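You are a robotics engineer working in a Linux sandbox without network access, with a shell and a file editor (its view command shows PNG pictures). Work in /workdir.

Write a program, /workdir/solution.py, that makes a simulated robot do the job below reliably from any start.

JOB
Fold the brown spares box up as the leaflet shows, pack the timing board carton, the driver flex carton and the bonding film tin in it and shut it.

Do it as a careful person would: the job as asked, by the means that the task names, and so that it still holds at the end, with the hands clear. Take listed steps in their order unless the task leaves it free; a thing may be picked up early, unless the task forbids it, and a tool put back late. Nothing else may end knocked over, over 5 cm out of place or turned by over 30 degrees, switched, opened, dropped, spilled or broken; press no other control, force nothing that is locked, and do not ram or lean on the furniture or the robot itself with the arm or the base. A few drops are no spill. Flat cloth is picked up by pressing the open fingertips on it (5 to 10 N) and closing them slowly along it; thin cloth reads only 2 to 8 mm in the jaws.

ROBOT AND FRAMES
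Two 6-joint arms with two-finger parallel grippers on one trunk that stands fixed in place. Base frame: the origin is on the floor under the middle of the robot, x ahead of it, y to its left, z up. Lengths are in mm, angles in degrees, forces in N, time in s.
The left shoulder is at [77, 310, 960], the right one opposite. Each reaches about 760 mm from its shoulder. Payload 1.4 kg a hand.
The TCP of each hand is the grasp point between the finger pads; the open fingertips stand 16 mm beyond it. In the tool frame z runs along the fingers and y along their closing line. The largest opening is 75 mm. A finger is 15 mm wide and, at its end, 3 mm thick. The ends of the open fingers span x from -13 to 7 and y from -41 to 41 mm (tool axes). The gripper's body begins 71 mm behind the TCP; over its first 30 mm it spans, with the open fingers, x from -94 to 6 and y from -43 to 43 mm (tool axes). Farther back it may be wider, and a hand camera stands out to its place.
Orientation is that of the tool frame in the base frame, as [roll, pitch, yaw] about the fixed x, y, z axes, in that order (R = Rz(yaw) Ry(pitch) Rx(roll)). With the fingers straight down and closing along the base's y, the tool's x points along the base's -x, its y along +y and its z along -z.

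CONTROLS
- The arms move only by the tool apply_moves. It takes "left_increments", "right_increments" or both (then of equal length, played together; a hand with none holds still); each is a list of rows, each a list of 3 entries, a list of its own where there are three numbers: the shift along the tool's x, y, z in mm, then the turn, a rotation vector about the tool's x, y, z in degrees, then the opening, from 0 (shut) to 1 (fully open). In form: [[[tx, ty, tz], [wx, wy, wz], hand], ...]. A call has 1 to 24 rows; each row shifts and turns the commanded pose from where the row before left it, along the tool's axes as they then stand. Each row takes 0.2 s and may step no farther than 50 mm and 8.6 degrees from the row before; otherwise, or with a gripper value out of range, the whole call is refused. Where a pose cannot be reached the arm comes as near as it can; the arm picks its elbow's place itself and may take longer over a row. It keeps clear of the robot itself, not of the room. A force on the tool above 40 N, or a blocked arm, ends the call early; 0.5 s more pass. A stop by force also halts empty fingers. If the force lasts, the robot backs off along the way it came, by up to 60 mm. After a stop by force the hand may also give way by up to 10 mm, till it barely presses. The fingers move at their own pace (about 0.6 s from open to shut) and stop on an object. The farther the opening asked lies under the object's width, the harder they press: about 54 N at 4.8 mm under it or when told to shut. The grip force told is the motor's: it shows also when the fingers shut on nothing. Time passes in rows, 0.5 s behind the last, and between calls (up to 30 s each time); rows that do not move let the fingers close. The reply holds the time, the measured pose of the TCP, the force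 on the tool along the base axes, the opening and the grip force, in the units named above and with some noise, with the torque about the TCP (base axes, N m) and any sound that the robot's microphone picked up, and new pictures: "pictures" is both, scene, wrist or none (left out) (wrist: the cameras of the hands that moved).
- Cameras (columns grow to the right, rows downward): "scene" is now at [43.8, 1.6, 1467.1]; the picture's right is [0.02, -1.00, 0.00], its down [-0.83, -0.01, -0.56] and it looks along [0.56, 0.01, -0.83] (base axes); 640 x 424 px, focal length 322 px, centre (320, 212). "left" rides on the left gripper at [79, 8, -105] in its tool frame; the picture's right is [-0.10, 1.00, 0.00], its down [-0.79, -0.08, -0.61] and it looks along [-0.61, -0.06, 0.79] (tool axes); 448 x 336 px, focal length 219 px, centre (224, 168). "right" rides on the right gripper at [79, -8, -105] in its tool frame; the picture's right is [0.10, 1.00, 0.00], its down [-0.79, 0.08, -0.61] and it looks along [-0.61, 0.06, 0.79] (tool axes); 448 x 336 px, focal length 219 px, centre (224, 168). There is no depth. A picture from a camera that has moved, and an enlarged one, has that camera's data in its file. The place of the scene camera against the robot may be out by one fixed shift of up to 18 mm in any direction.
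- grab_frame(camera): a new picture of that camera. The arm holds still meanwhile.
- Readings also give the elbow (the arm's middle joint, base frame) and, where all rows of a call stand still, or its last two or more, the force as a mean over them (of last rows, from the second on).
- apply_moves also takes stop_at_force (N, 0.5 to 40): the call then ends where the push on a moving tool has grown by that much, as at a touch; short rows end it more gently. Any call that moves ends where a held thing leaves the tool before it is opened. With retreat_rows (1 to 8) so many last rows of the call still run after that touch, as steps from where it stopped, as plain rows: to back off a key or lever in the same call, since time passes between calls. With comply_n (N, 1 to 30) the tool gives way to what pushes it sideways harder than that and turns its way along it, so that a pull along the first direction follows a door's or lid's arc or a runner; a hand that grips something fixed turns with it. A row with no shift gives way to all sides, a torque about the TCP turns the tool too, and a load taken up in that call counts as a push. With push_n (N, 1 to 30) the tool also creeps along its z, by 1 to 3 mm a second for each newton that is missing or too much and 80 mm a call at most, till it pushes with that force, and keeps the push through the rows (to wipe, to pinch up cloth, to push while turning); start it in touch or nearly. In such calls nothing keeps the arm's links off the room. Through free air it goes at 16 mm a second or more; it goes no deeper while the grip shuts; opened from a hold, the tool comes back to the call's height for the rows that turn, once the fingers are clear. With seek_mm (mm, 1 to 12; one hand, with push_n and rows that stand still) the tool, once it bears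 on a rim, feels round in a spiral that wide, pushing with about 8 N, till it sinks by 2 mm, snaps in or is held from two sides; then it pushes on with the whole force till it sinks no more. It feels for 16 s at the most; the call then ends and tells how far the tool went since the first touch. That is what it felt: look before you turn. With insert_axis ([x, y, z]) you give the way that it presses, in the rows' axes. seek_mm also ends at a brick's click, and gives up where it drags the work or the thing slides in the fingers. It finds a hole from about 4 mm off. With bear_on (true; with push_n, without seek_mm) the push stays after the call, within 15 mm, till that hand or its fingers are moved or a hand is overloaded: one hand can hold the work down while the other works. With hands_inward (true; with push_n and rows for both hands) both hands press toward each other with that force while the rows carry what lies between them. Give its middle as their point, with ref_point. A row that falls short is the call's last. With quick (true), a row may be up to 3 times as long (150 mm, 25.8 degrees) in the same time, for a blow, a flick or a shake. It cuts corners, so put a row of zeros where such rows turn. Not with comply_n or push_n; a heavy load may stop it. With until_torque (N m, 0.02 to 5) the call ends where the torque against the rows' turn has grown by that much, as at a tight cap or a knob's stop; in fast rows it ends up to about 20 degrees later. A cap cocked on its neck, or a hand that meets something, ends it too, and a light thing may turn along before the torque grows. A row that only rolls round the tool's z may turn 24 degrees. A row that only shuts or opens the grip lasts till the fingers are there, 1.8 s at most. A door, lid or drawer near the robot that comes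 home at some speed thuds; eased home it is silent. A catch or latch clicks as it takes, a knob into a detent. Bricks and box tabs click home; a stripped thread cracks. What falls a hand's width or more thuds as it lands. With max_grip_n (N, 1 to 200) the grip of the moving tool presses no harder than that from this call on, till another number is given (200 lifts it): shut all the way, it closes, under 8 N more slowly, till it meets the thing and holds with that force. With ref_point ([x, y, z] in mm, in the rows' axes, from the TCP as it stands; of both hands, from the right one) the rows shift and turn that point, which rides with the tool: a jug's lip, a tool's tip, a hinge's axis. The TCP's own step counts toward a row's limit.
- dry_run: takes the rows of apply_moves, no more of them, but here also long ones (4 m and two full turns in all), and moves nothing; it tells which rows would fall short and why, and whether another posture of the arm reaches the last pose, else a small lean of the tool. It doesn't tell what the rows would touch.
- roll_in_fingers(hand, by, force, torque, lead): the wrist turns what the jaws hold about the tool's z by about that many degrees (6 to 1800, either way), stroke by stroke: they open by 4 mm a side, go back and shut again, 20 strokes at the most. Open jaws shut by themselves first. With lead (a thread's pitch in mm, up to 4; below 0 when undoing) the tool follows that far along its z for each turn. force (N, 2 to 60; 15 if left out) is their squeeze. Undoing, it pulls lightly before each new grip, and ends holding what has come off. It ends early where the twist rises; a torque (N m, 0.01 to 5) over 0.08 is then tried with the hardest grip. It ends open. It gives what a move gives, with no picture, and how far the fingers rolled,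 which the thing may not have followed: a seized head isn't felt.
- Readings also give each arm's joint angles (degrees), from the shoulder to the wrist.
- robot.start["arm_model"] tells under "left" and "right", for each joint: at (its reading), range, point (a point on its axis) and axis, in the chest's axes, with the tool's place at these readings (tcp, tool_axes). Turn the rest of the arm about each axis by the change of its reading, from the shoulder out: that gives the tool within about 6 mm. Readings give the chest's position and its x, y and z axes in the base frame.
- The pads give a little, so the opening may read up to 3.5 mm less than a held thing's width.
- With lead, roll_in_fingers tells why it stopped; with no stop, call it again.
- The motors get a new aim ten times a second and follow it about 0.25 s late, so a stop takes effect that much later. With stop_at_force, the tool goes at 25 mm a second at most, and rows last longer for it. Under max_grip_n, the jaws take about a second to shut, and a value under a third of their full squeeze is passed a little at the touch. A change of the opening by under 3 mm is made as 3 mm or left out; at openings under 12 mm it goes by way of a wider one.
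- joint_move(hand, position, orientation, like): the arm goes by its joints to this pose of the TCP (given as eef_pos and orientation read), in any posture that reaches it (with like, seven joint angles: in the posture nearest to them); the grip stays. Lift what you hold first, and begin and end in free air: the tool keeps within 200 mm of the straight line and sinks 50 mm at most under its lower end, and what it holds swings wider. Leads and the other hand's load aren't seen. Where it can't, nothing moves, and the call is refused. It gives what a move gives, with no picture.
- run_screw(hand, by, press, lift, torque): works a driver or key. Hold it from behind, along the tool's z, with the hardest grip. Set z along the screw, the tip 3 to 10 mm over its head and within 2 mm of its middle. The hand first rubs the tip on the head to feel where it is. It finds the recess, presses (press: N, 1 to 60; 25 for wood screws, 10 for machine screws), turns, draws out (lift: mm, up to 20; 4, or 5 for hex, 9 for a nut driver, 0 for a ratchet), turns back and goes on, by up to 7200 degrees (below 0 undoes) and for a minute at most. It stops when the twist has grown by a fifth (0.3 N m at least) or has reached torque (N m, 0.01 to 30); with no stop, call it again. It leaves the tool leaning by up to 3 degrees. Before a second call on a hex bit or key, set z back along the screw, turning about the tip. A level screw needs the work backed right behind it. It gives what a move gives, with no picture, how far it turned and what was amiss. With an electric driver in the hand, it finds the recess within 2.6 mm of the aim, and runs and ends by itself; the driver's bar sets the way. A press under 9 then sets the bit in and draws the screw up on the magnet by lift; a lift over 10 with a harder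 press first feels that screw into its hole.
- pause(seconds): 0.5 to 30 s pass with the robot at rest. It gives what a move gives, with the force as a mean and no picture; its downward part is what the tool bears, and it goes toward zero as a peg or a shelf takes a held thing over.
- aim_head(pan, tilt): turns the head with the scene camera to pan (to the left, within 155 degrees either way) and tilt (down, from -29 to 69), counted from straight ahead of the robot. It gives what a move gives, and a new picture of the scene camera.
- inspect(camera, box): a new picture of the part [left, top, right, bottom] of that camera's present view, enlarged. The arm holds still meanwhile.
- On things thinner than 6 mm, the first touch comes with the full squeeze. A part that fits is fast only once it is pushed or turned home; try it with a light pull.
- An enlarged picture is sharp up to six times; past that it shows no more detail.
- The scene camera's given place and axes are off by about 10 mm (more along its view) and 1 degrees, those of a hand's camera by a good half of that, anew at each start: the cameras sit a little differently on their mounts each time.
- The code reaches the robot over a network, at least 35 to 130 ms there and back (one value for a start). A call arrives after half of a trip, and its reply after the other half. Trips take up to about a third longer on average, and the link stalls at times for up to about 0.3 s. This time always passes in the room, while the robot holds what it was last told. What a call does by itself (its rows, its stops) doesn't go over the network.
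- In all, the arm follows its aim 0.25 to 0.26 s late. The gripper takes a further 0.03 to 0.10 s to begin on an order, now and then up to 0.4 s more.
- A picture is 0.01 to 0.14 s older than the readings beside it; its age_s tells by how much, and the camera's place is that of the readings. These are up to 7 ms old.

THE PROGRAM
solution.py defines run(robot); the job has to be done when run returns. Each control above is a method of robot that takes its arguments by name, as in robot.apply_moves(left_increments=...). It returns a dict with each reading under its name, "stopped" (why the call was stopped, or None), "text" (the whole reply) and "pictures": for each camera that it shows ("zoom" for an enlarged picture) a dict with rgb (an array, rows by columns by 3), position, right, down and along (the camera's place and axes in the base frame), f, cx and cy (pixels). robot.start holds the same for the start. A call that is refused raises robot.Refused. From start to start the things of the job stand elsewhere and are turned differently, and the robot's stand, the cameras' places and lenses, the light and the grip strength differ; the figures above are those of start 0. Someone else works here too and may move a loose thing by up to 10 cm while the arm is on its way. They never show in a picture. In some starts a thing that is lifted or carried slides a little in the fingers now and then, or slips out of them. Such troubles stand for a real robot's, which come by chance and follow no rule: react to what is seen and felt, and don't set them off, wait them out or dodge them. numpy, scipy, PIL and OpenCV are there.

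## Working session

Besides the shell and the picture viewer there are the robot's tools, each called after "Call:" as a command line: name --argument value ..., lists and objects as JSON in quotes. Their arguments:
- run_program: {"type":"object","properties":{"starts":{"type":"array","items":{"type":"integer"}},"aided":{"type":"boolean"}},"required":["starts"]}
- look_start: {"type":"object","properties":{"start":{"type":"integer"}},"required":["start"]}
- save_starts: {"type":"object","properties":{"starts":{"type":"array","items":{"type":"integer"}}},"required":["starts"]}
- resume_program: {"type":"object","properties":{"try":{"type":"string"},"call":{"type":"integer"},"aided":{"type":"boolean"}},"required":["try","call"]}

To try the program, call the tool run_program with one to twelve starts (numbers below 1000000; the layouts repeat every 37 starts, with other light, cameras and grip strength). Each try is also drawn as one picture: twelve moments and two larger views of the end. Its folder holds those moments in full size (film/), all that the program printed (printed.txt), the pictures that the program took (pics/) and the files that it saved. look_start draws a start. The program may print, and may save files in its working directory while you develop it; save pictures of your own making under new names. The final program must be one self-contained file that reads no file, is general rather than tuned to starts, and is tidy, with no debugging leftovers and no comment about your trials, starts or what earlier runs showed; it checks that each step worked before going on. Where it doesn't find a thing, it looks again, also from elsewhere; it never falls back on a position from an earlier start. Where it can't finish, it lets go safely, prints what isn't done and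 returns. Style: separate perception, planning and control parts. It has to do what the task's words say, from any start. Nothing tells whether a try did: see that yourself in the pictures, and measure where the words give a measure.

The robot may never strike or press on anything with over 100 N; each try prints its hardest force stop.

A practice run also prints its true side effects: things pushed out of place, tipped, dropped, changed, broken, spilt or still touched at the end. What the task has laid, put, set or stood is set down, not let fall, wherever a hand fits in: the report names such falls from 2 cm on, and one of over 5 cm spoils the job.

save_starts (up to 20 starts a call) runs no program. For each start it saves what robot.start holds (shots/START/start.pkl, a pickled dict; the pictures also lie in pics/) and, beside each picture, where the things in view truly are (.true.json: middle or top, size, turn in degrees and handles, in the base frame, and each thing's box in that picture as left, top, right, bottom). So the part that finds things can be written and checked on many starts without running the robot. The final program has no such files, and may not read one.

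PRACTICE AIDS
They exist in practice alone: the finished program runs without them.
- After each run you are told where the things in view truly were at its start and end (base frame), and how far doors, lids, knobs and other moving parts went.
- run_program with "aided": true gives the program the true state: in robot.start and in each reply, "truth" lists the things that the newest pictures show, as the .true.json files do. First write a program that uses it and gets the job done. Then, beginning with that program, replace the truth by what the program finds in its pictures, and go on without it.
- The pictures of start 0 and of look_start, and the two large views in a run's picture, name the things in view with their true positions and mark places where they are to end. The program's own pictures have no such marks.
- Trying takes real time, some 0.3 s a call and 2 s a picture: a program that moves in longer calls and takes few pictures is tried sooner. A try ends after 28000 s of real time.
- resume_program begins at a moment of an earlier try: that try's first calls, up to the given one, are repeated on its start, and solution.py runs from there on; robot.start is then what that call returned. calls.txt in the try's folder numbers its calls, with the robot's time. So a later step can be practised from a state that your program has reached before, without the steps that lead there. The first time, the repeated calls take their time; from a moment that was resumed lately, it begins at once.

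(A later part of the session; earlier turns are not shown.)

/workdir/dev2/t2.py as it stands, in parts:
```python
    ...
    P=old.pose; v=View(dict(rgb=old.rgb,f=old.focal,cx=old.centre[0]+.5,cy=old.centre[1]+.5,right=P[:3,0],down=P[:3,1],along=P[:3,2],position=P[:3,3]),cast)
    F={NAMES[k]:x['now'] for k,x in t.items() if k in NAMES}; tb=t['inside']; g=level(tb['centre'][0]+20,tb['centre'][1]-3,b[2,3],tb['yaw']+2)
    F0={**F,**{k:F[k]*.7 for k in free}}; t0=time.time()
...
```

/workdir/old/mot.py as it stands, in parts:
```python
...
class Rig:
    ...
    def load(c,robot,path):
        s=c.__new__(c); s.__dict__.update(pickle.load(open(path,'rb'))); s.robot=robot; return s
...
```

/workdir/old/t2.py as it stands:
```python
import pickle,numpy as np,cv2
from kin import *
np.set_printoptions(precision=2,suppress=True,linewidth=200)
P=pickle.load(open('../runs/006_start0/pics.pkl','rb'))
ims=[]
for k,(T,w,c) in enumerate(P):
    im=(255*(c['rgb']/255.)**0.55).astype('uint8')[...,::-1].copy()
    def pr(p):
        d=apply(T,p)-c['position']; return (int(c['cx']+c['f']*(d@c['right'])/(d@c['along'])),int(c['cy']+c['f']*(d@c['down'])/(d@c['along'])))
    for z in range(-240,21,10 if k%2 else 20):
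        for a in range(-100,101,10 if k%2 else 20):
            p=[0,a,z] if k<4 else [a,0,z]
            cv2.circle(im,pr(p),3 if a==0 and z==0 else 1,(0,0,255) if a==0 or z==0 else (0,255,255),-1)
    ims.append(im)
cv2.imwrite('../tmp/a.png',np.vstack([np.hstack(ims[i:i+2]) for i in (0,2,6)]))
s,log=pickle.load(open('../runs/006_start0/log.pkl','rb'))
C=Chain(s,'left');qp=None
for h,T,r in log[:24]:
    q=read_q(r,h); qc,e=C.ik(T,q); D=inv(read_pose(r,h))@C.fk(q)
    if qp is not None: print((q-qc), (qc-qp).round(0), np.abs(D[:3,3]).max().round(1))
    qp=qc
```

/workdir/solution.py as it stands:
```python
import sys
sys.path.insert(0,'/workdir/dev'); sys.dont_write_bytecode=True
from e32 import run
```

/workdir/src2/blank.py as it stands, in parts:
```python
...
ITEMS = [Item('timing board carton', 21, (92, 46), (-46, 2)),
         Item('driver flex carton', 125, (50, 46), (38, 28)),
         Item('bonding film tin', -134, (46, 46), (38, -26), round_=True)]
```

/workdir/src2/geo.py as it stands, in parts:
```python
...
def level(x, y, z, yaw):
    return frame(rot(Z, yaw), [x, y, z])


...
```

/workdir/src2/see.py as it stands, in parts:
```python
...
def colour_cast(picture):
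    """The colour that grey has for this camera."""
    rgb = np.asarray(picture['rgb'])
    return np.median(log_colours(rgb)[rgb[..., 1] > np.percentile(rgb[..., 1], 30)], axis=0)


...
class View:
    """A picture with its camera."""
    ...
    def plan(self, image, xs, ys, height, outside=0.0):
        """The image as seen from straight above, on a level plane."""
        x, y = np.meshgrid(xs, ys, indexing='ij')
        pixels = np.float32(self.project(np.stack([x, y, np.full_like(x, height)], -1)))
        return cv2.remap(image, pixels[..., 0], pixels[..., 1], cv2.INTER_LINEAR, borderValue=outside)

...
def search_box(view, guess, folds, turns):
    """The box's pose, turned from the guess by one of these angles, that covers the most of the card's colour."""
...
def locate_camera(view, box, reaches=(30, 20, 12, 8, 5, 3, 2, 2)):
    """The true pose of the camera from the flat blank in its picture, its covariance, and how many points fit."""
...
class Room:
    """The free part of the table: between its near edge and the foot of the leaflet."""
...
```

```bash
cd /workdir; cat dev/lid.py dev/shut.py dev/e28.py dev/e29.py dev/e31.py dev/e32.py dev/fake.py dev/t23.py
```

```text
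from ops import *
def front_grip(x=-30): return tool_at(upright(-X),np.array([x,-65.6,9.]))
def take_front(j,s=RIGHT):
    g=j.rig; G=front_grip()
    j.go({s:j.box@shift(Z*58)@G},40,height=66); g.move(s,Step(j.box@G,point=TIP),stride=15); g.move(s,Step(opening=0),max_grip_n=40); print('  front w',g.width(s))
    return G
def carry2(j,s,G,target):
    g=j.rig; U=shift(Z*2); b=j.box
    def at(p): return frame(rot(Z,yaw_of(b)+wrap(yaw_of(target)-yaw_of(b))*p),b[:3,3]+(target[:3,3]-b[:3,3])*min(1,p*1.6))
    g.move(s,Step(j.box@U@G,push=np.zeros(3)),*[Step(at(p)@U@G) for p in np.linspace(0,1,9)[1:]],stride=14,turn=5); j.box=target; g.settle(s)
def tilted(box,t): return box@turn_about(np.array([0,-70.35,0]),X,t)
def flap_at(box,e,phi=0,opening=0,out=0,push=0,lag=0,facing=-1,lean=15,r=17,lid=0):
    flat=tool_at(rot(X,-lag)@np.column_stack([facing*X,np.cross(-Y,facing*X),-Y])@rot(Y,-lean),np.array([-20,241.8+r+out,CARD/2]))
    P=box@panel_poses({'back':e,'lid':lid,'flap':phi})['flap']
    return Step(P@flat,opening,P[:3,2]*push,TIP)
def held(j,G,n=15,inset=0): return Step(j.box@G,push=-Z*n,point=apply(inverse(G),G[:3,3]+[0,inset,-16]))
def lid_at(box,b,lam=0,opening=0,out=0,push=0):
    st=flap_at(box,b,0,opening,out-39,lid=lam); P=box@panel_poses({'back':b})['back']
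    st.push=P[:3,2]*push; st.point=apply(inverse(st.pose)@P,[0,113.8,CARD/2]); return st
def step6(j,G,s=LEFT,t0=27,F=5):
    g=j.rig; h=-s; rp=lambda t:print(' ',t,'w',g.width(s),frc(s),frc(h),ang(),tbox(),cgap()); T=tilted(j.box,t0)
    def H(t,b,f):
        B=tilted(j.box,t); inset=(f*(45+138*cos(b))+25*f)/20
        return Step(B@G,push=-Z*4*min(f,5),point=apply(inverse(G),G[:3,3]+[0,inset*5/max(f,5),-16]))
    g.move(h,*[Step(tilted(j.box,t)@shift(Z*1)@G) for t in (9,18,t0)],max_grip_n=60)
    j.go({s:lid_at(T,0,out=80).pose},60,height=100); rp('tilted')
    g.move(s,lid_at(T,0,opening=60),stride=15); g.move(s,Step(opening=0),max_grip_n=40); rp('pinched')
    if not 1<g.width(s)<5: raise Trouble('missed')
    seq=[(t0,0,0),(t0-3,5,2),(t0-6,10,4),(t0-9,15,F),(12,24,F),(6,33,F),(0,42,F)]
    g.move_both({h:[H(*q) for q in seq],s:[lid_at(tilted(j.box,t),b,push=f) for t,b,f in seq]}); rp('level')
    seq=[(b,F+max(0,b-75)/30) for b in np.linspace(48,90,8)]
    g.move_both({h:[H(0,b,f) for b,f in seq],s:[lid_at(j.box,b,-max(0,b-78)/2,push=f) for b,f in seq]}); rp('upright'); zoom('up6',200,at=(0,70,100))
    g.note(g.robot.pause(seconds=5)); rp('held')
    g.move(s,*[lid_at(j.box,b,push=(b-50)/10) for b in np.linspace(80,50,5)]); rp('back')
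    g.move(s,lid_at(j.box,50,opening=30),Step(),lid_at(j.box,50,opening=40,out=85)); rp('off')
def wing_at(box,w,e,phi=0,opening=0,out=0,push=0,lean=-5,r=26,y=210):
    flat=tool_at(np.column_stack([-w*X,np.cross(-Y,-w*X),-Y])@rot(Y,-lean),np.array([w*(82+r),y+out,CARD/2]))
    P=box@panel_poses({'back':e,('wing',w):phi})['wing',w]
    return Step(P@flat,opening,P[:3,2]*push,TIP)
def wing2(j,w,e=50,top=160,hold=10,s=LEFT,far=85):
    g=j.rig; W=lambda *a,**k:wing_at(j.box,w,e,*a,**k); rp=lambda t:print(' ',t,'w',g.width(s),frc(s),ang(),tbox(),cgap())
    g.move(s,W(0,44,out=far),stride=25,turn=7.5); g.move(s,W(0,44),stride=15); g.move(s,Step(opening=0),max_grip_n=25); rp('pinched')
    if not 1<g.width(s)<5: raise Trouble('missed')
    g.move(s,*[W(p) for p in np.linspace(0,top,23)[1:]],turn=7.5); rp('top'); zoom('wing%d'%w,200,at=(0,150,100))
    if hold: g.note(g.robot.pause(seconds=hold))
    g.move(s,*[W(p) for p in np.linspace(top,90,11)[1:]],turn=7.5)
    g.move(s,W(90,18),Step(),W(90,18,out=far),stride=18); rp('off')
def flap2(j,e=50,top=108,s=LEFT):
    g=j.rig; rp=lambda t:print(' ',t,'w',g.width(s),frc(s),ang(),tbox(),cgap()); A=lambda p,**k:flap_at(j.box,max(e-p/2,12),p,**k)
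    g.move(s,A(0,opening=50,out=45),stride=25,turn=7.5); g.move(s,A(0,opening=50),stride=15); g.move(s,Step(opening=0),max_grip_n=25); rp('pinched')
    g.move(s,*[A(p) for p in np.linspace(0,top,16)[1:]],turn=7.5); rp('top'); zoom('flap',200,at=(0,150,50))
    g.move(s,*[flap_at(j.box,12+(e-17)*k,top+(52-top)*k) for k in np.linspace(0,1,8)[1:]])
    g.move(s,flap_at(j.box,e-5,52,20),Step(),flap_at(j.box,e-5,52,20,out=40),stride=12); rp('off')
def lidwork(j,C,sv=lambda n:0):
    g=j.rig; G=j.G=take_front(j); carry2(j,RIGHT,G,C); print(tbox()); step6(j,G); sv('six')
    wing2(j,RIGHT); wing2(j,LEFT); sv('wings'); flap2(j); sv('seven')
from lid import *
def v2(a): return np.array([cos(a),sin(a)])
def lid_point(b,lam,r): return np.array([0,CARD/2])+44.8*v2(b)+r*v2(b+lam)+CARD/2*v2(b+lam-90)
def flap_point(lam,phi,r,b=90):
    p=np.array([0,CARD/2])+44.8*v2(b)+128*v2(b+lam)+r*v2(b+lam+phi)+CARD/2*v2(b+lam+phi-90); return np.array([-138-p[0],p[1]])
def vblock(K,lam,N,Fr,r=55,zr=37):
    a=lid_point(90,lam,r); c=np.array([CARD/2,zr]); w=length(a-c); psi=np.degrees(np.arctan2(c[0]-a[0],a[1]-c[1]))
    st=K.step(INNER,*a,psi-90,w,N*v2(180+lam)+[-Fr,0]); st.point=K.fingertip((Fr-N)/max(Fr+N,1e-3) if Fr+N else INNER,w); return st
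def shut(j,G,b0=31,phi0=53,sv=lambda n:0):
    g=j.rig; s=LEFT; h=RIGHT; r=55
    K=Jaws(j.box@crease_frame('back',0),1,12); F=Jaws(j.box@crease_frame('front',-30),-1,0)
    rp=lambda t:print(' ',t,K.place(j.arms[s].pose,INNER,g.width(s)),F.place(j.arms[h].pose,OUTER,g.width(h)),frc(s)[1:],frc(h)[1:],ang(),tbox(),cgap())
    P=lambda b,lam,psi,N=0,off=(0,0):K.step(INNER,*(lid_point(b,lam,r)+off),psi-90,0,N*v2(b+lam+90))
    psi=b0-22
    g.move(s,P(b0,0,60,off=(125,130)),P(b0,0,psi+10,off=(125,30)),P(b0,0,psi,off=(90,0)),stride=25,turn=7.5); g.move(s,P(b0,0,psi,off=(10,-5)),stride=15); rp('under')
    g.move(s,*[P(b,0,psi+(20-psi)*(b-b0)/(90-b0),1.5) for b in np.linspace(b0,90,7)],P(90,8,20,4),P(90,17,20,4),stride=12); rp('up')
    V=vblock(K,17,4,0); w=V.opening
    g.move(s,*[K.step(INNER,*lid_point(90,17,r),-72,x,4*v2(197)) for x in np.linspace(0,w,9)[1:]],V); rp('open')
    g.move(h,F.step(OUTER,1.4,12,0,22,(-3,0)),Step(),F.step(OUTER,1.4,36,0,22,(-3,0)),F.step(OUTER,1.4,36,-55,26,(-4,0)),turn=7); rp('stop'); zoom('stop',200,(0,0,70))
    g.move_both({s:[vblock(K,l,4,0) for l in (25,35,45,50)],h:[F.step(OUTER,1.4,36,-55,26,(-f,0)) for f in (4,3.5,2.5,2)]}); rp('50')
    F=Jaws(j.box@crease_frame('front',0),-1,0); T=lambda lam,phi,rf,N=0,off=(0,0):F.step(0,*(flap_point(lam,phi,rf)+off),-58,0,N*v2(270-lam))
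    g.move(h,F.step(0,35,55,-55,0),T(64,phi0,25,off=(30,0))); g.move(s,vblock(K,57,3.5,0),vblock(K,64,3.5,0)); g.settle(h); rp('64'); zoom('64',200,(0,0,70)); sv('ready')
    seq=[(64,phi0,0),(64,phi0+8,4),(64,80,5),(64,95,5),(65,115,5)]
    g.move_both({s:[vblock(K,l,3,n) for l,p,n in seq],h:[T(l,p,25,n) for l,p,n in seq]},stride=6); rp('tucked'); zoom('tucked',200,(0,0,70))
    seq=[(71,113,5),(78,108,5)]
    g.move_both({s:[vblock(K,l,4,n) for l,p,n in seq],h:[T(l,p,24,n) for l,p,n in seq]},stride=6); rp('in')
    g.move_both({s:[vblock(K,79,5,1)],h:[T(78,108,24,0,(30,15))]},stride=8); rp('free')
    g.move(s,vblock(K,85,7,1),vblock(K,90,10,1),Step(),stride=5); rp('down'); zoom('down',200,(0,0,70))
    g.move(h,F.step(0,10,75,-35,0),F.step(0,-22,58,-35,0),F.step(0,-22,47,-35,0,(0,-5)),F.step(0,-22,47,-35,0,(0,-14)),Step(),Step(),stride=10); rp('pressed')
    g.note(g.robot.pause(seconds=5)); rp('held')
    g.move(h,F.step(0,-22,50,-35,0),F.step(0,20,100,-35,0)); V=vblock(K,90,0,0); g.move(s,V,Step(V.pose@shift(-Z*70))); rp('off')
    g.note(g.robot.pause(seconds=10)); print(ang(True)); j.park(*SIDES,height=200); zoom('end',200,(0,0,70))
from lid import *
import ops
def run(robot):
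    j=begin(robot,'048_start12/set'); g=j.rig; jr=ops.jrep; ops.jrep=lambda t,*a:jr(t,*a) if t in ('r 90','r down2','40','pressed','opened') else None
    G=take_wall(j,LEFT,10,-1,0); carry(j,LEFT,G,frame(rot(Z,-90),[392,0,j.table]),0); leave_wall(j,LEFT,G); look(j)
    for s in (RIGHT,LEFT):
        H=lid_hold(j,-s); hold(j,-s,H,-12*Z); ears2(j,s,-13); unhold(j,-s,H); j.park(*SIDES)
    look(j); save('ears')
    G=take_wall(j,LEFT,10,-1,0); carry(j,LEFT,G,frame(rot(Z,-55),[445,-20,j.table]),0); j.G=G
    front2(j,G); F=roll4(j,G); latch(j,G,F); look(j,LID_RIM); save('tray')
    try: lidwork(j,frame(rot(Z,22),[490,-100,j.table]),save)
    except Trouble as e: print(e)
    j.park(LEFT,height=200); zoom('end',200,at=(0,100,50)); print(ang(True)); save('lid')
from lid import *
import ops
def run(robot):
    j=begin(robot,'059_start12/ears'); g=j.rig; jr=ops.jrep; ops.jrep=lambda t,*a:jr(t,*a) if t in ('r 90','r down2','15','40','pressed','opened') else None
    G=take_wall(j,LEFT,10,-1,0); carry(j,LEFT,G,frame(rot(Z,-55),[445,-20,j.table]),0); j.G=G
    front2(j,G); F=roll4(j,G); save('rolled'); latch2(j,G,F); look(j,LID_RIM); save('tray')
    try: lidwork(j,frame(rot(Z,22),[490,-100,j.table]),save)
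    except Trouble as e: print(e)
    j.park(LEFT,height=200); zoom('end',200,at=(0,100,50)); print(ang(True)); save('lid')
from shut import *
WATCH.update(['back wall','lid','lid flap'])
def run(robot):
    j=begin(robot,'062_start12/ready'); g=j.rig; s=LEFT; h=RIGHT
    j.box=frame(rot(Z,-5),[443,-68,j.table])
    K=Jaws(j.box@crease_frame('back',0),1,12); F=Jaws(j.box@crease_frame('front',0),-1,0)
    rp=lambda t:print(' ',t,K.place(j.arms[s].pose,INNER,g.width(s)),F.place(j.arms[h].pose,OUTER,g.width(h)),frc(s)[1:],frc(h)[1:],ang(),tbox(),cgap())
    T=lambda x,z,n=0,w=38:F.step(INNER,x,z,-63,w,(-n,0))
    g.move_both({s:[vblock(K,64,3,0)],h:[T(22,92)]}); rp('ready')
    g.move_both({s:[vblock(K,64,3,n) for n in (0,1,2,4)],h:[T(2,86,2),T(-8,76,3),T(-16,68,4),T(-16,64,7)]},stride=6); rp('tucked'); zoom('tucked',200,(0,0,70))
    g.move_both({s:[vblock(K,l,n,4) for l,n in ((70,5),(76,8),(79,8))],h:[T(-16,64,7)]*3},stride=6); rp('in'); zoom('in',200,(0,0,70))
    g.move_both({s:[vblock(K,79,8,0)],h:[T(10,72)]},stride=8); rp('free')
    g.move(s,vblock(K,85,8,0),vblock(K,90,10,0),Step(),stride=5); rp('down'); zoom('down',200,(0,0,70))
    g.move(h,F.step(0,10,75,-35,0),F.step(0,-25,58,-35,0),F.step(0,-25,47,-35,0,(0,-5)),F.step(0,-25,47,-35,0,(0,-14)),Step(),Step(),stride=10); rp('pressed')
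    g.note(g.robot.pause(seconds=5)); rp('held')
    g.move(h,F.step(0,-22,50,-35,0),F.step(0,20,100,-35,0)); V=vblock(K,90,0,0); g.move(s,V,Step(V.pose@shift(-Z*70))); rp('off')
    g.note(g.robot.pause(seconds=10)); print(ang(True)); j.park(*SIDES,height=200); zoom('end',200,(0,0,70)); print(ang(True))
from shut import *
WATCH.update(['back wall','lid','lid flap'])
def run(robot):
    j=begin(robot,'062_start12/ready'); g=j.rig; s=LEFT; h=RIGHT
    j.box=frame(rot(Z,-5),[443,-68,j.table])
    K=Jaws(j.box@crease_frame('back',0),1,12); F=Jaws(j.box@crease_frame('front',0),-1,0)
    rp=lambda t:print(' ',t,K.place(j.arms[s].pose,INNER,g.width(s)),F.place(j.arms[h].pose,OUTER,g.width(h)),frc(s)[1:],frc(h)[1:],ang(),tbox(),cgap())
    T=lambda x,z,n=0,w=38:F.step(INNER,x,z,-63,w,(-n,0))
    g.move_both({s:[vblock(K,64,3,0)],h:[T(22,92)]}); rp('ready')
    g.move_both({s:[vblock(K,64,3,n) for n in (0,1,2,4)],h:[T(2,86,2),T(-8,76,3),T(-16,68,4),T(-16,64,7)]},stride=6); rp('tucked'); zoom('tucked',200,(0,0,70))
    g.move_both({s:[vblock(K,l,n,4) for l,n in ((70,5),(76,8),(79,8))],h:[T(-16,64,7)]*3},stride=6); rp('in'); zoom('in',200,(0,0,70))
    g.move_both({s:[vblock(K,79,3,3),vblock(K,79,3,0)],h:[T(-16,64,5),T(10,72)]},stride=8); rp('free')
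    V=vblock(K,79,0,0); g.move(s,V,Step(V.pose@shift(-Z*40))); rp('left off'); g.note(g.robot.pause(seconds=10)); rp('10 s')
    g.move(s,V,vblock(K,80,4,0),stride=8); rp('left on')
    P=lambda z,n=0:Step(j.box@tool_at(upright(-X)@rot(Z,0),np.array([0,-60,z])),12,-Z*n,TIP)
    g.move(h,F.step(0,10,95,-25,0),F.step(0,-9,80,-20,8),F.step(0,-9,47,-20,8,(0,-3)),F.step(0,-9,47,-20,8,(0,-10)),stride=8); rp('pressed'); zoom('pressed',200,(0,0,70))
    g.move(s,vblock(K,88,0,0),Step(V.pose@shift(-Z*60))); g.move(h,F.step(0,-9,50,-20,8),F.step(0,20,100,-35,8)); rp('off')
    for k in range(3): g.note(g.robot.pause(seconds=30)); print({k:round(t['now'],1) for k,t in g.robot.truth.items() if k in WATCH})
    j.park(*SIDES,height=200); zoom('end',200,(0,0,70)); print(ang(True))
"""Kinematic stand-in for the robot: margins only."""
import h
from h import *
import ctl
class FakeRobot:
    truth={'brown spares box':dict(centre=[0,0,0],yaw=0,tilt=0)}; n=0
    def pause(s,**k): return None
class FakeRig(Rig):
    worst=None; folds=None; ignore={}
    def play(self,paths,**o):
        for k in range(max(map(len,paths.values()))):
            for side,path in paths.items():
                a=self.arms[side]; st=path[min(k,len(path)-1)]; a.command=a.command_for(st)
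                a.reading=a.command-(a.lead+a.trim+a.chain.torques(st.angles,st.point,st.push)/STIFFNESS)
                self.reply[a.hand+'_grip_width']=float(st.opening)
                for q in (a.command,a.reading):
                    m=np.minimum(q-a.chain.low,a.chain.high-q); self.low('joint'+a.hand[0],round(m.min(),1),int(m.argmin())); self.low('elbow'+a.hand[0],round(q[2]),0)
                    self.low('trunk',round(a.chain.trunk_margin(q,st.opening)),a.hand[0])
                self.low('strain',-round(np.abs(a.command-a.reading)[3:].max()),a.hand[0])
            L,R=self.arms[LEFT],self.arms[RIGHT]
            self.low('gap',*min(gap(L.command,R.command),gap(L.reading,R.reading),gap(L.command,R.reading),gap(L.reading,R.command)))
            self.rows+=1; self.reply['clock']+=.2
            if self.folds is not None:
                for side in paths:
                    a=self.arms[side]; self.low('box'+a.hand[0],*clearance(a.aim,a.goal.opening,side,h.J.box,self.folds,self.ignore.get(side,())))
        self.calls+=1
    def low(self,k,v,who):
        if k not in self.worst or v<self.worst[k][0]: self.worst[k]=(v,who,self.calls)
    def settle(self,*a,**k): pass
    def note(self,r): pass
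    def report(self,tag=''):
        print(tag,' '.join(f'{k}={float(v):.0f}:{w}@{c}'.replace(', ',',') for k,(v,w,c) in sorted(self.worst.items())),'t≈%.0f'%(self.rows*.2+self.calls*.7)); self.reset()
    def reset(self): self.worst={}; self.rows=0; self.calls=0
def fake(path='../runs/042_start12/B.pkl'):
    j,n,t=pickle.load(open(path,'rb')); h.J=j
    import ops; ops.jrep=lambda *a,**k:None; ops.print=lambda *a,**k:None; h.print=ops.print
    j.rig.__class__=FakeRig; j.rig.robot=FakeRobot(); j.rig.reset(); j.table=740.
    for a in j.arms.values(): a.mount=np.eye(4); a.offsets*=0
    return j
def pose(j,x,y,yaw): j.box=frame(rot(Z,yaw),[x,y,j.table]); return j.box
def hand_points(w,side):
    P=[]
    for b in (0,5,10,18,28,40,55,70,87):
        th=np.interp(b,[0,28,80,87],[2.5,5.5,24,26]); lo=-5.5-b*np.tan(np.radians(40))
        for x in np.linspace(lo,6.5,2+int(b/10)):
            for sg in (1,-1):
                for y in (w/2,min(w/2+th,max(43,w/2+3))): P.append([x,sg*y,16-b])
    for z in (-71,-101):
        for x in np.linspace(-94,6,6):
            for y in np.linspace(-43,43,5): P.append([x,y,z])
    for dx in (-14,14):
        for dy in (-14,14):
            for dz in (-14,14): P.append([79+dx,-side*8+dy,-105+dz])
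    P+= [[x,0,-105] for x in (20,40,60)]
    return np.array(P)
def poly_dist(outline,Q):
    a=outline; b=np.roll(a,-1,0); d=b-a; q=Q[:,None,:2]-a
    t=np.clip((q*d).sum(2)/(d*d).sum(1),0,1); e=np.linalg.norm(q-t[...,None]*d,axis=2).min(1)
    ins=(((a[:,1]>Q[:,1:2])!=(b[:,1]>Q[:,1:2]))&(Q[:,0:1]<a[:,0]+(Q[:,1:2]-a[:,1])*d[:,0]/np.where(d[:,1]==0,1e-9,d[:,1]))).sum(1)%2==1
    return np.hypot(np.where(ins,0,e),Q[:,2]-CARD/2)-CARD/2
def clearance(pose,w,side,box,folds,ignore=()):
    P=apply(inverse(box)@pose,hand_points(w,side)); PP=panel_poses(folds); o=[(P[30:,2].min(),'table')] if 'table' not in ignore else []
    for n,p in PANELS.items():
        if n in ignore or apply(PP[n],np.c_[p.outline,np.full(len(p.outline),CARD/2)])[:,2].max()<4: continue
        o.append((poly_dist(p.outline,apply(inverse(PP[n]),P)).min(),n))
    d,n=min(o or [(99,'')],key=lambda x:x[0]); return round(float(d)),n
from fake import *
import shut as S; from shut import *
S.zoom=S.print=lambda *a,**k:0
j=fake('../runs/060_start12/seven.pkl'); g=j.rig; j.box[0,3]-=25; j.box[2,3]=740; 
carry2(j,RIGHT,j.G,frame(rot(Z,0),[420,-60,740])); g.report()
try: shut(j,j.G,sv=g.report)
except Trouble as e: print(e,g.calls)
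g.report()
```

```bash
cd /workdir/dev2; python3 - <<'E'
import sys; sys.path.insert(0,'/workdir/src')
import pickle
old,b,t,_=pickle.load(open('../runs/064_start12/v_end.pkl','rb'))
for k,x in t.items(): print(k,{a:c for a,c in x.items() if a not in('name',)})
E
cat ../use.sh
```

```text
brown spares box {'centre': [435.0, -72.0, 741.0], 'size': [173.0, 138.0, 3.0], 'yaw': -5.0, 'tilt': 0, 'foot_top_z': [740.0, 743.0]}
timing board carton {'centre': [461.0, 271.0, 749.0], 'size': [92.0, 46.0, 18.0], 'yaw': -92.0, 'tilt': 0, 'foot_top_z': [740.0, 758.0]}
inside {'top': [435.0, -71.0, 743.0], 'size': [146.0, 101.0], 'yaw': -5.0}
driver flex carton {'centre': [341.0, -255.0, 749.0], 'size': [50.0, 46.0, 18.0], 'yaw': -70.0, 'tilt': 0, 'foot_top_z': [740.0, 758.0]}
bonding film tin {'centre': [511.0, -257.0, 749.0], 'size': [46.0, 46.0, 18.0], 'yaw': -98.0, 'tilt': 0, 'foot_top_z': [740.0, 758.0]}
front wall {'centre': [429.0, -141.0, 764.0], 'moves': 'turns', 'axis': [-1.0, 0.09, 0.0], 'pivot': [429.0, -141.0, 741.0], 'now': 89.4, 'shut_open': [90.0, 0.0]}
wall top {'centre': [429.0, -138.0, 787.0], 'moves': 'turns', 'axis': [-1.0, 0.09, 0.0], 'pivot': [429.0, -142.0, 786.0], 'now': 87.7, 'shut_open': [90.0, 0.0]}
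inner wall {'centre': [430.0, -134.0, 765.0], 'handles': [[430.0, -134.0, 751.0]], 'moves': 'turns', 'axis': [-1.0, 0.09, 0.0], 'pivot': [430.0, -135.0, 787.0], 'now': 91.4, 'shut_open': [90.0, 0.0]}
left front ear {'centre': [370.0, -130.0, 764.0], 'handles': [[391.0, -133.0, 754.0]], 'moves': 'turns', 'axis': [0.02, 0.0, 1.0], 'pivot': [341.0, -126.0, 765.0], 'now': 89.6, 'shut_open': [90.0, 0.0]}
left side {'centre': [349.0, -65.0, 764.0], 'moves': 'turns', 'axis': [0.09, 1.0, 0.0], 'pivot': [349.0, -65.0, 741.0], 'now': 90.9, 'shut_open': [90.0, 0.0]}
right front ear {'centre': [558.0, -144.0, 764.0], 'handles': [[537.0, -153.0, 760.0]], 'moves': 'turns', 'axis': [-0.01, 0.0, -1.0], 'pivot': [584.0, -133.0, 765.0], 'now': 89.9, 'shut_open': [90.0, 0.0]}
right side {'centre': [521.0, -80.0, 764.0], 'moves': 'turns', 'axis': [-0.09, -1.0, 0.0], 'pivot': [521.0, -80.0, 741.0], 'now': 89.5, 'shut_open': [90.0, 0.0]}
back wall {'centre': [441.0, -2.0, 764.0], 'moves': 'turns', 'axis': [1.0, -0.09, 0.0], 'pivot': [441.0, -3.0, 741.0], 'now': 87.3, 'shut_open': [90.0, 0.0]}
left back ear {'centre': [380.0, -1.0, 763.0], 'handles': [[399.0, -3.0, 754.0]], 'moves': 'turns', 'axis': [-0.02, 0.0, -1.0], 'pivot': [355.0, 1.0, 765.0], 'now': 89.4, 'shut_open': [90.0, 0.0]}
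right back ear {'centre': [502.0, -12.0, 764.0], 'handles': [[483.0, -10.0, 760.0]], 'moves': 'turns', 'axis': [0.01, 0.0, 1.0], 'pivot': [527.0, -14.0, 765.0], 'now': 89.4, 'shut_open': [90.0, 0.0]}
lid {'centre': [436.0, -65.0, 784.0], 'moves': 'turns', 'axis': [1.0, -0.09, 0.0], 'pivot': [441.0, -1.0, 786.0], 'now': 94.7, 'shut_open': [90.0, 0.0]}
left lid wing {'centre': [354.0, -60.0, 767.0], 'handles': [[353.0, -70.0, 755.0]], 'moves': 'turns', 'axis': [-0.09, -1.0, -0.04], 'pivot': [354.0, -58.0, 784.0], 'now': 90.3, 'shut_open': [90.0, 0.0]}
right lid wing {'centre': [516.0, -80.0, 801.0], 'handles': [[514.0, -94.0, 795.0]], 'moves': 'turns', 'axis': [0.11, 0.89, -0.44], 'pivot': [517.0, -70.0, 815.0], 'now': 89.8, 'shut_open': [90.0, 0.0]}
lid flap {'centre': [430.0, -130.0, 764.0], 'handles': [[430.0, -130.0, 753.0]], 'moves': 'turns', 'axis': [1.0, -0.09, 0.0], 'pivot': [430.0, -129.0, 782.0], 'now': 84.9, 'shut_open': [90.0, 0.0]}
spares box leaflet {'centre': [852.0, 15.0, 873.0], 'size': [420.0, 193.0, 265.0], 'yaw': -93.0, 'tilt': 0, 'foot_top_z': [740.0, 1005.0]}
#!/bin/bash
cat > /workdir/solution.py <<EOT
import sys
sys.path.insert(0,'/workdir/dev'); sys.dont_write_bytecode=True
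from $1 import run
EOT
```

```bash
cd /workdir/dev2; sed -i "s/tb=t\['inside'\]/tb=t['brown spares box']/" t2.py; python3 t2.py
```

```text
037_sides [-56.4   9.7] 0.3 [(np.float64(72.8), 68.6), (np.float64(66.4), 69.6)] 0.24 0.3s
052_tray [ -6.4 -13.4] -0.5 [(np.float64(103.0), 44.3)] 0.21 0.2s
056_tray [12.1 -0.4] -1.0 [(np.float64(106.9), 89.4)] 0.54 0.2s
060_end [13.2  1.8] -0.8 [(np.float64(32.0), 30.7), (np.float64(-1.9), 0.4), (np.float64(56.0), 52.9)] 0.53 0.3s
060_wing1 [13.3  2. ] -0.9 [(np.float64(46.8), 44.6)] 0.36 0.2s
062_64 [14.9  1.9] -0.4 [(np.float64(63.4), 63.2), (np.float64(49.5), 49.2)] 0.68 0.3s
062_end [ 11.5 -10.6] -10.8 [(np.float64(52.5), 63.0), (np.float64(38.2), 59.6), (np.float64(86.6), -18.0)] 0.22 0.3s
063_end [14.4  2.2] -1.1 [(np.float64(90.5), 95.6)] 0.94 0.2s
064_end [14.3  1.9] -0.6 [(np.float64(103.8), 94.7), (np.float64(59.4), 84.9)] 0.97 0.3s
```

View /workdir/tmp/m.png

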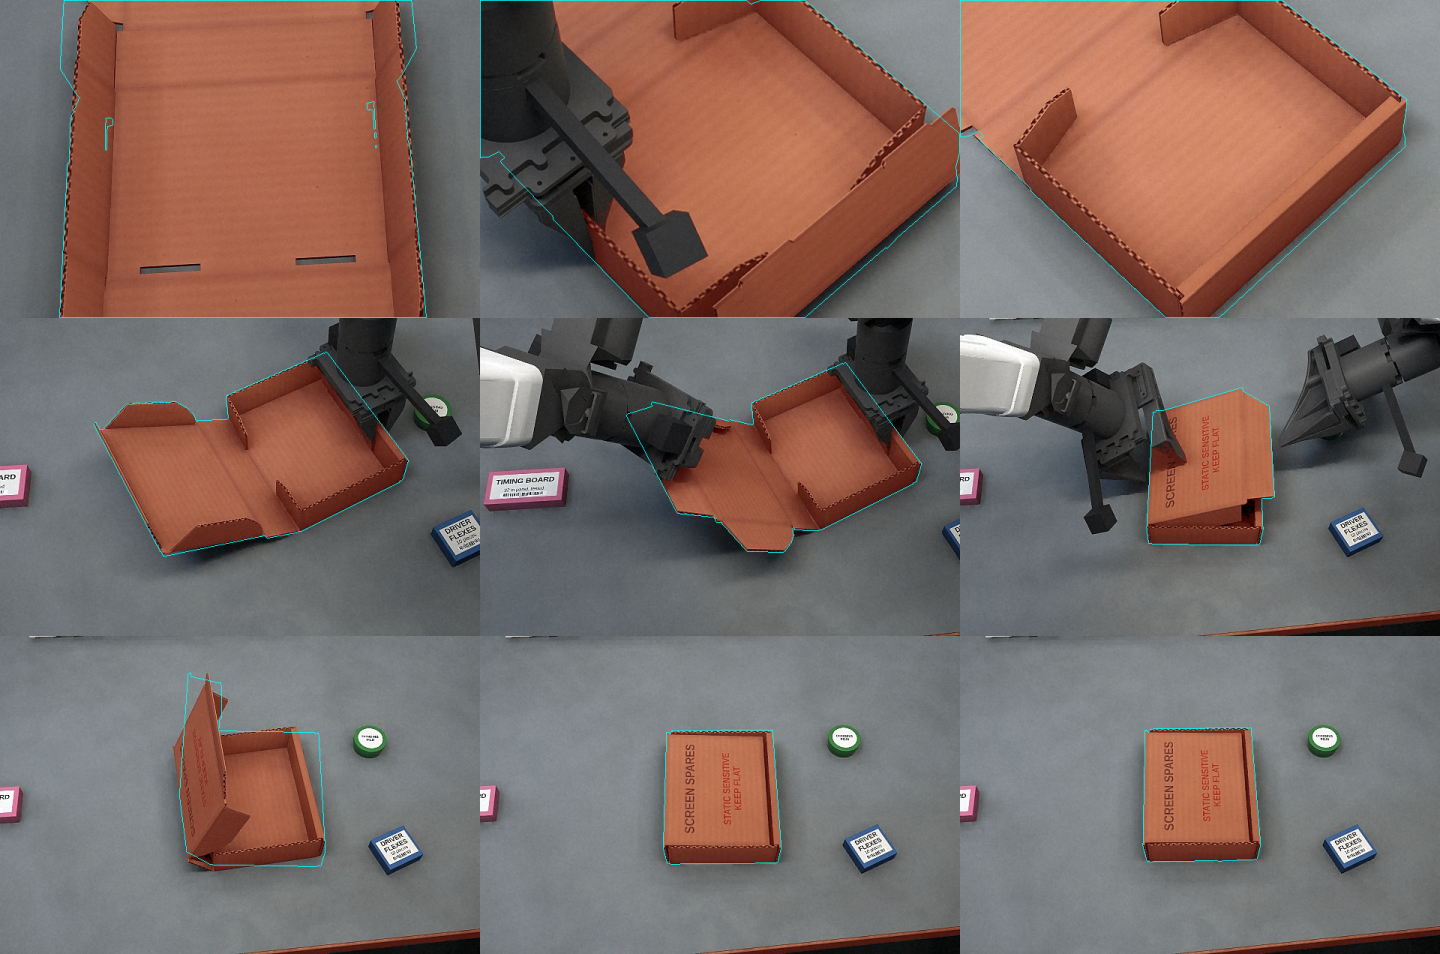

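```bash
cd /workdir/dev2; cat > t3.py <<'E'
import sys; sys.path.insert(0,'/workdir/src2')
from see import *
import pickle,json,glob,time
np.set_printoptions(precision=1,suppress=True,linewidth=200)
for s in range(20):
    st=pickle.load(open(f'../shots/{s}/start.pkl','rb')); p=st['pictures']['scene']; v=View(p,colour_cast(p))
    T=json.load(open(glob.glob(f'../shots/{s}/pics/*scene.true.json')[0])); T=T if isinstance(T,list) else T['things']; T={t['name']:t for t in T}
    b=search_box(v,level(400,0,740,0),{},range(0,360,3)); cam,cov,n=locate_camera(v,b,(8,5,3,2,2))
    tb=T['brown spares box']; lf=T['spares box leaflet']
    tab=np.percentile(v.plan(np.float32(v.rgb.max(2)),np.arange(320.,600,4),np.arange(-300.,300,4),740),[5,30])
    hands=[np.percentile(st['pictures'][h]['rgb'].max(2),60) for h in('left','right')]
    print(s,n,'box',tb['centre'][:2],tb['yaw'],'leaf',lf['centre'][0]-96,lf['centre'][1],lf['yaw'],'edge',Room(v,740).edge,'tab',tab,hands,'head',st['head pan, tilt'],[(T[i.name]['centre'][:2]) for i in ITEMS if i.name in T])
E
python3 t3.py | sed 's/np.float64//g; s/\.0//g'
```

```text
Traceback (most recent call last):
  File "/workdir/dev2/t3.py", line 9, in <module>
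    tb=T['brown spares box']; lf=T['spares box leaflet']
                                 ~^^^^^^^^^^^^^^^^^^^^^^
KeyError: 'spares box leaflet'
```

```bash
cd /workdir/dev2; sed -i "s/lf=T\['spares box leaflet'\]/lf=T.get('spares box leaflet',dict(centre=[0,0],yaw=0))/" t3.py; python3 t3.py | sed 's/np.float64//g; s/\.0//g'
```

```text
0 315 box [442, 23] -69 leaf -96 0 0 edge 294 tab [101.8 111.9] [(104), (105)] head [1, 55.8] [[501, 230], [436, -268], [534, -252]]
1 173 box [379, -12] -109 leaf -96 0 0 edge 254 tab [27.8 77.3] [(108), (108)] head [-7.2, 62.1] [[462, 298], [338, -260], [502, -273]]
2 238 box [317, 114] -81 leaf -96 0 0 edge 158 tab [43.5 93.8] [(130), (96)] head [1.4, 66.6] [[360, 317], [253, -154], [406, -155]]
3 235 box [407, 166] -100 leaf -96 0 0 edge 242 tab [21.6 80.3] [(106), (108)] head [12.3, 60.9] [[461, 406], [338, -117], [478, -114]]
4 288 box [348, 131] -126 leaf -96 0 0 edge 158 tab [ 98.  127.4] [(119), (114)] head [15.3, 55.4] [[395, 363], [351, -154], [448, -160]]
5 213 box [351, 27] -99 leaf -96 0 0 edge 158 tab [25.7 72.8] [(95), (97)] head [-6.2, 60.4] [[399, 249], [311, -301], [433, -314]]
6 246 box [489, 118] -54 leaf -96 0 0 edge 298 tab [ 96.6 111.8] [(120), (99)] head [8.7, 62.2] [[504, 372], [429, -100], [548, -117]]
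7 240 box [457, 12] 97 leaf -96 0 0 edge 158 tab [32.8 87.8] [(114), (109)] head [2.3, 63.2] [[408, 247], [314, -265], [462, -260]]
8 223 box [494, 120] 98 leaf -96 0 0 edge 234 tab [82.4 98.7] [(106), (89)] head [6.7, 50.8] [[452, 377], [379, -96], [482, -89]]
9 214 box [358, 32] -69 leaf -96 0 0 edge 234 tab [37.3 98.4] [(129), (145)] head [6.4, 64.1] [[436, 287], [341, -256], [498, -253]]
10 263 box [398, 56] -127 leaf -96 0 0 edge 230 tab [31.6 91.2] [(115), (95)] head [2.2, 61.7] [[432, 298], [383, -197], [513, -214]]
11 228 box [467, 71] -112 leaf -96 0 0 edge 238 tab [ 44.2 107.4] [(151), (137)] head [14.3, 63.5] [[461, 268], [386, -191], [488, -205]]
12 255 box [407, 56] -94 leaf -96 0 0 edge 250 tab [ 44.6 116.8] [(126), (111)] head [-6.8, 61] [[461, 271], [341, -255], [511, -257]]
13 183 box [482, 83] -76 leaf -96 0 0 edge 286 tab [26.9 78.7] [(117), (101)] head [11.6, 58.8] [[498, 300], [442, -224], [543, -211]]
14 296 box [464, 73] -88 leaf -96 0 0 edge 238 tab [ 98.7 120.7] [(125), (131)] head [9.2, 62] [[464, 425], [352, -114], [493, -120]]
15 240 box [364, 15] -115 leaf -96 0 0 edge 158 tab [31.9 77.6] [(104), (91)] head [1.9, 66.2] [[358, 327], [248, -142], [378, -175]]
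16 242 box [416, 112] -110 leaf -96 0 0 edge 226 tab [26.7 86.8] [(126), (98)] head [1.5, 61.3] [[460, 344], [354, -144], [508, -139]]
17 148 box [458, 55] 93 leaf -96 0 0 edge 158 tab [24.9 61.5] [(99), (99)] head [-6, 62.2] [[395, 266], [290, -258], [463, -266]]
18 185 box [490, 150] -57 leaf -96 0 0 edge 294 tab [24.6 66.3] [(107), (92)] head [30.4, 49.9] [[514, 392], [422, -103], [532, -125]]
19 215 box [382, 76] -124 leaf -96 0 0 edge 238 tab [34.3 78.7] [(116), (105)] head [12.3, 62.6] [[459, 308], [348, -198], [510, -219]]
```

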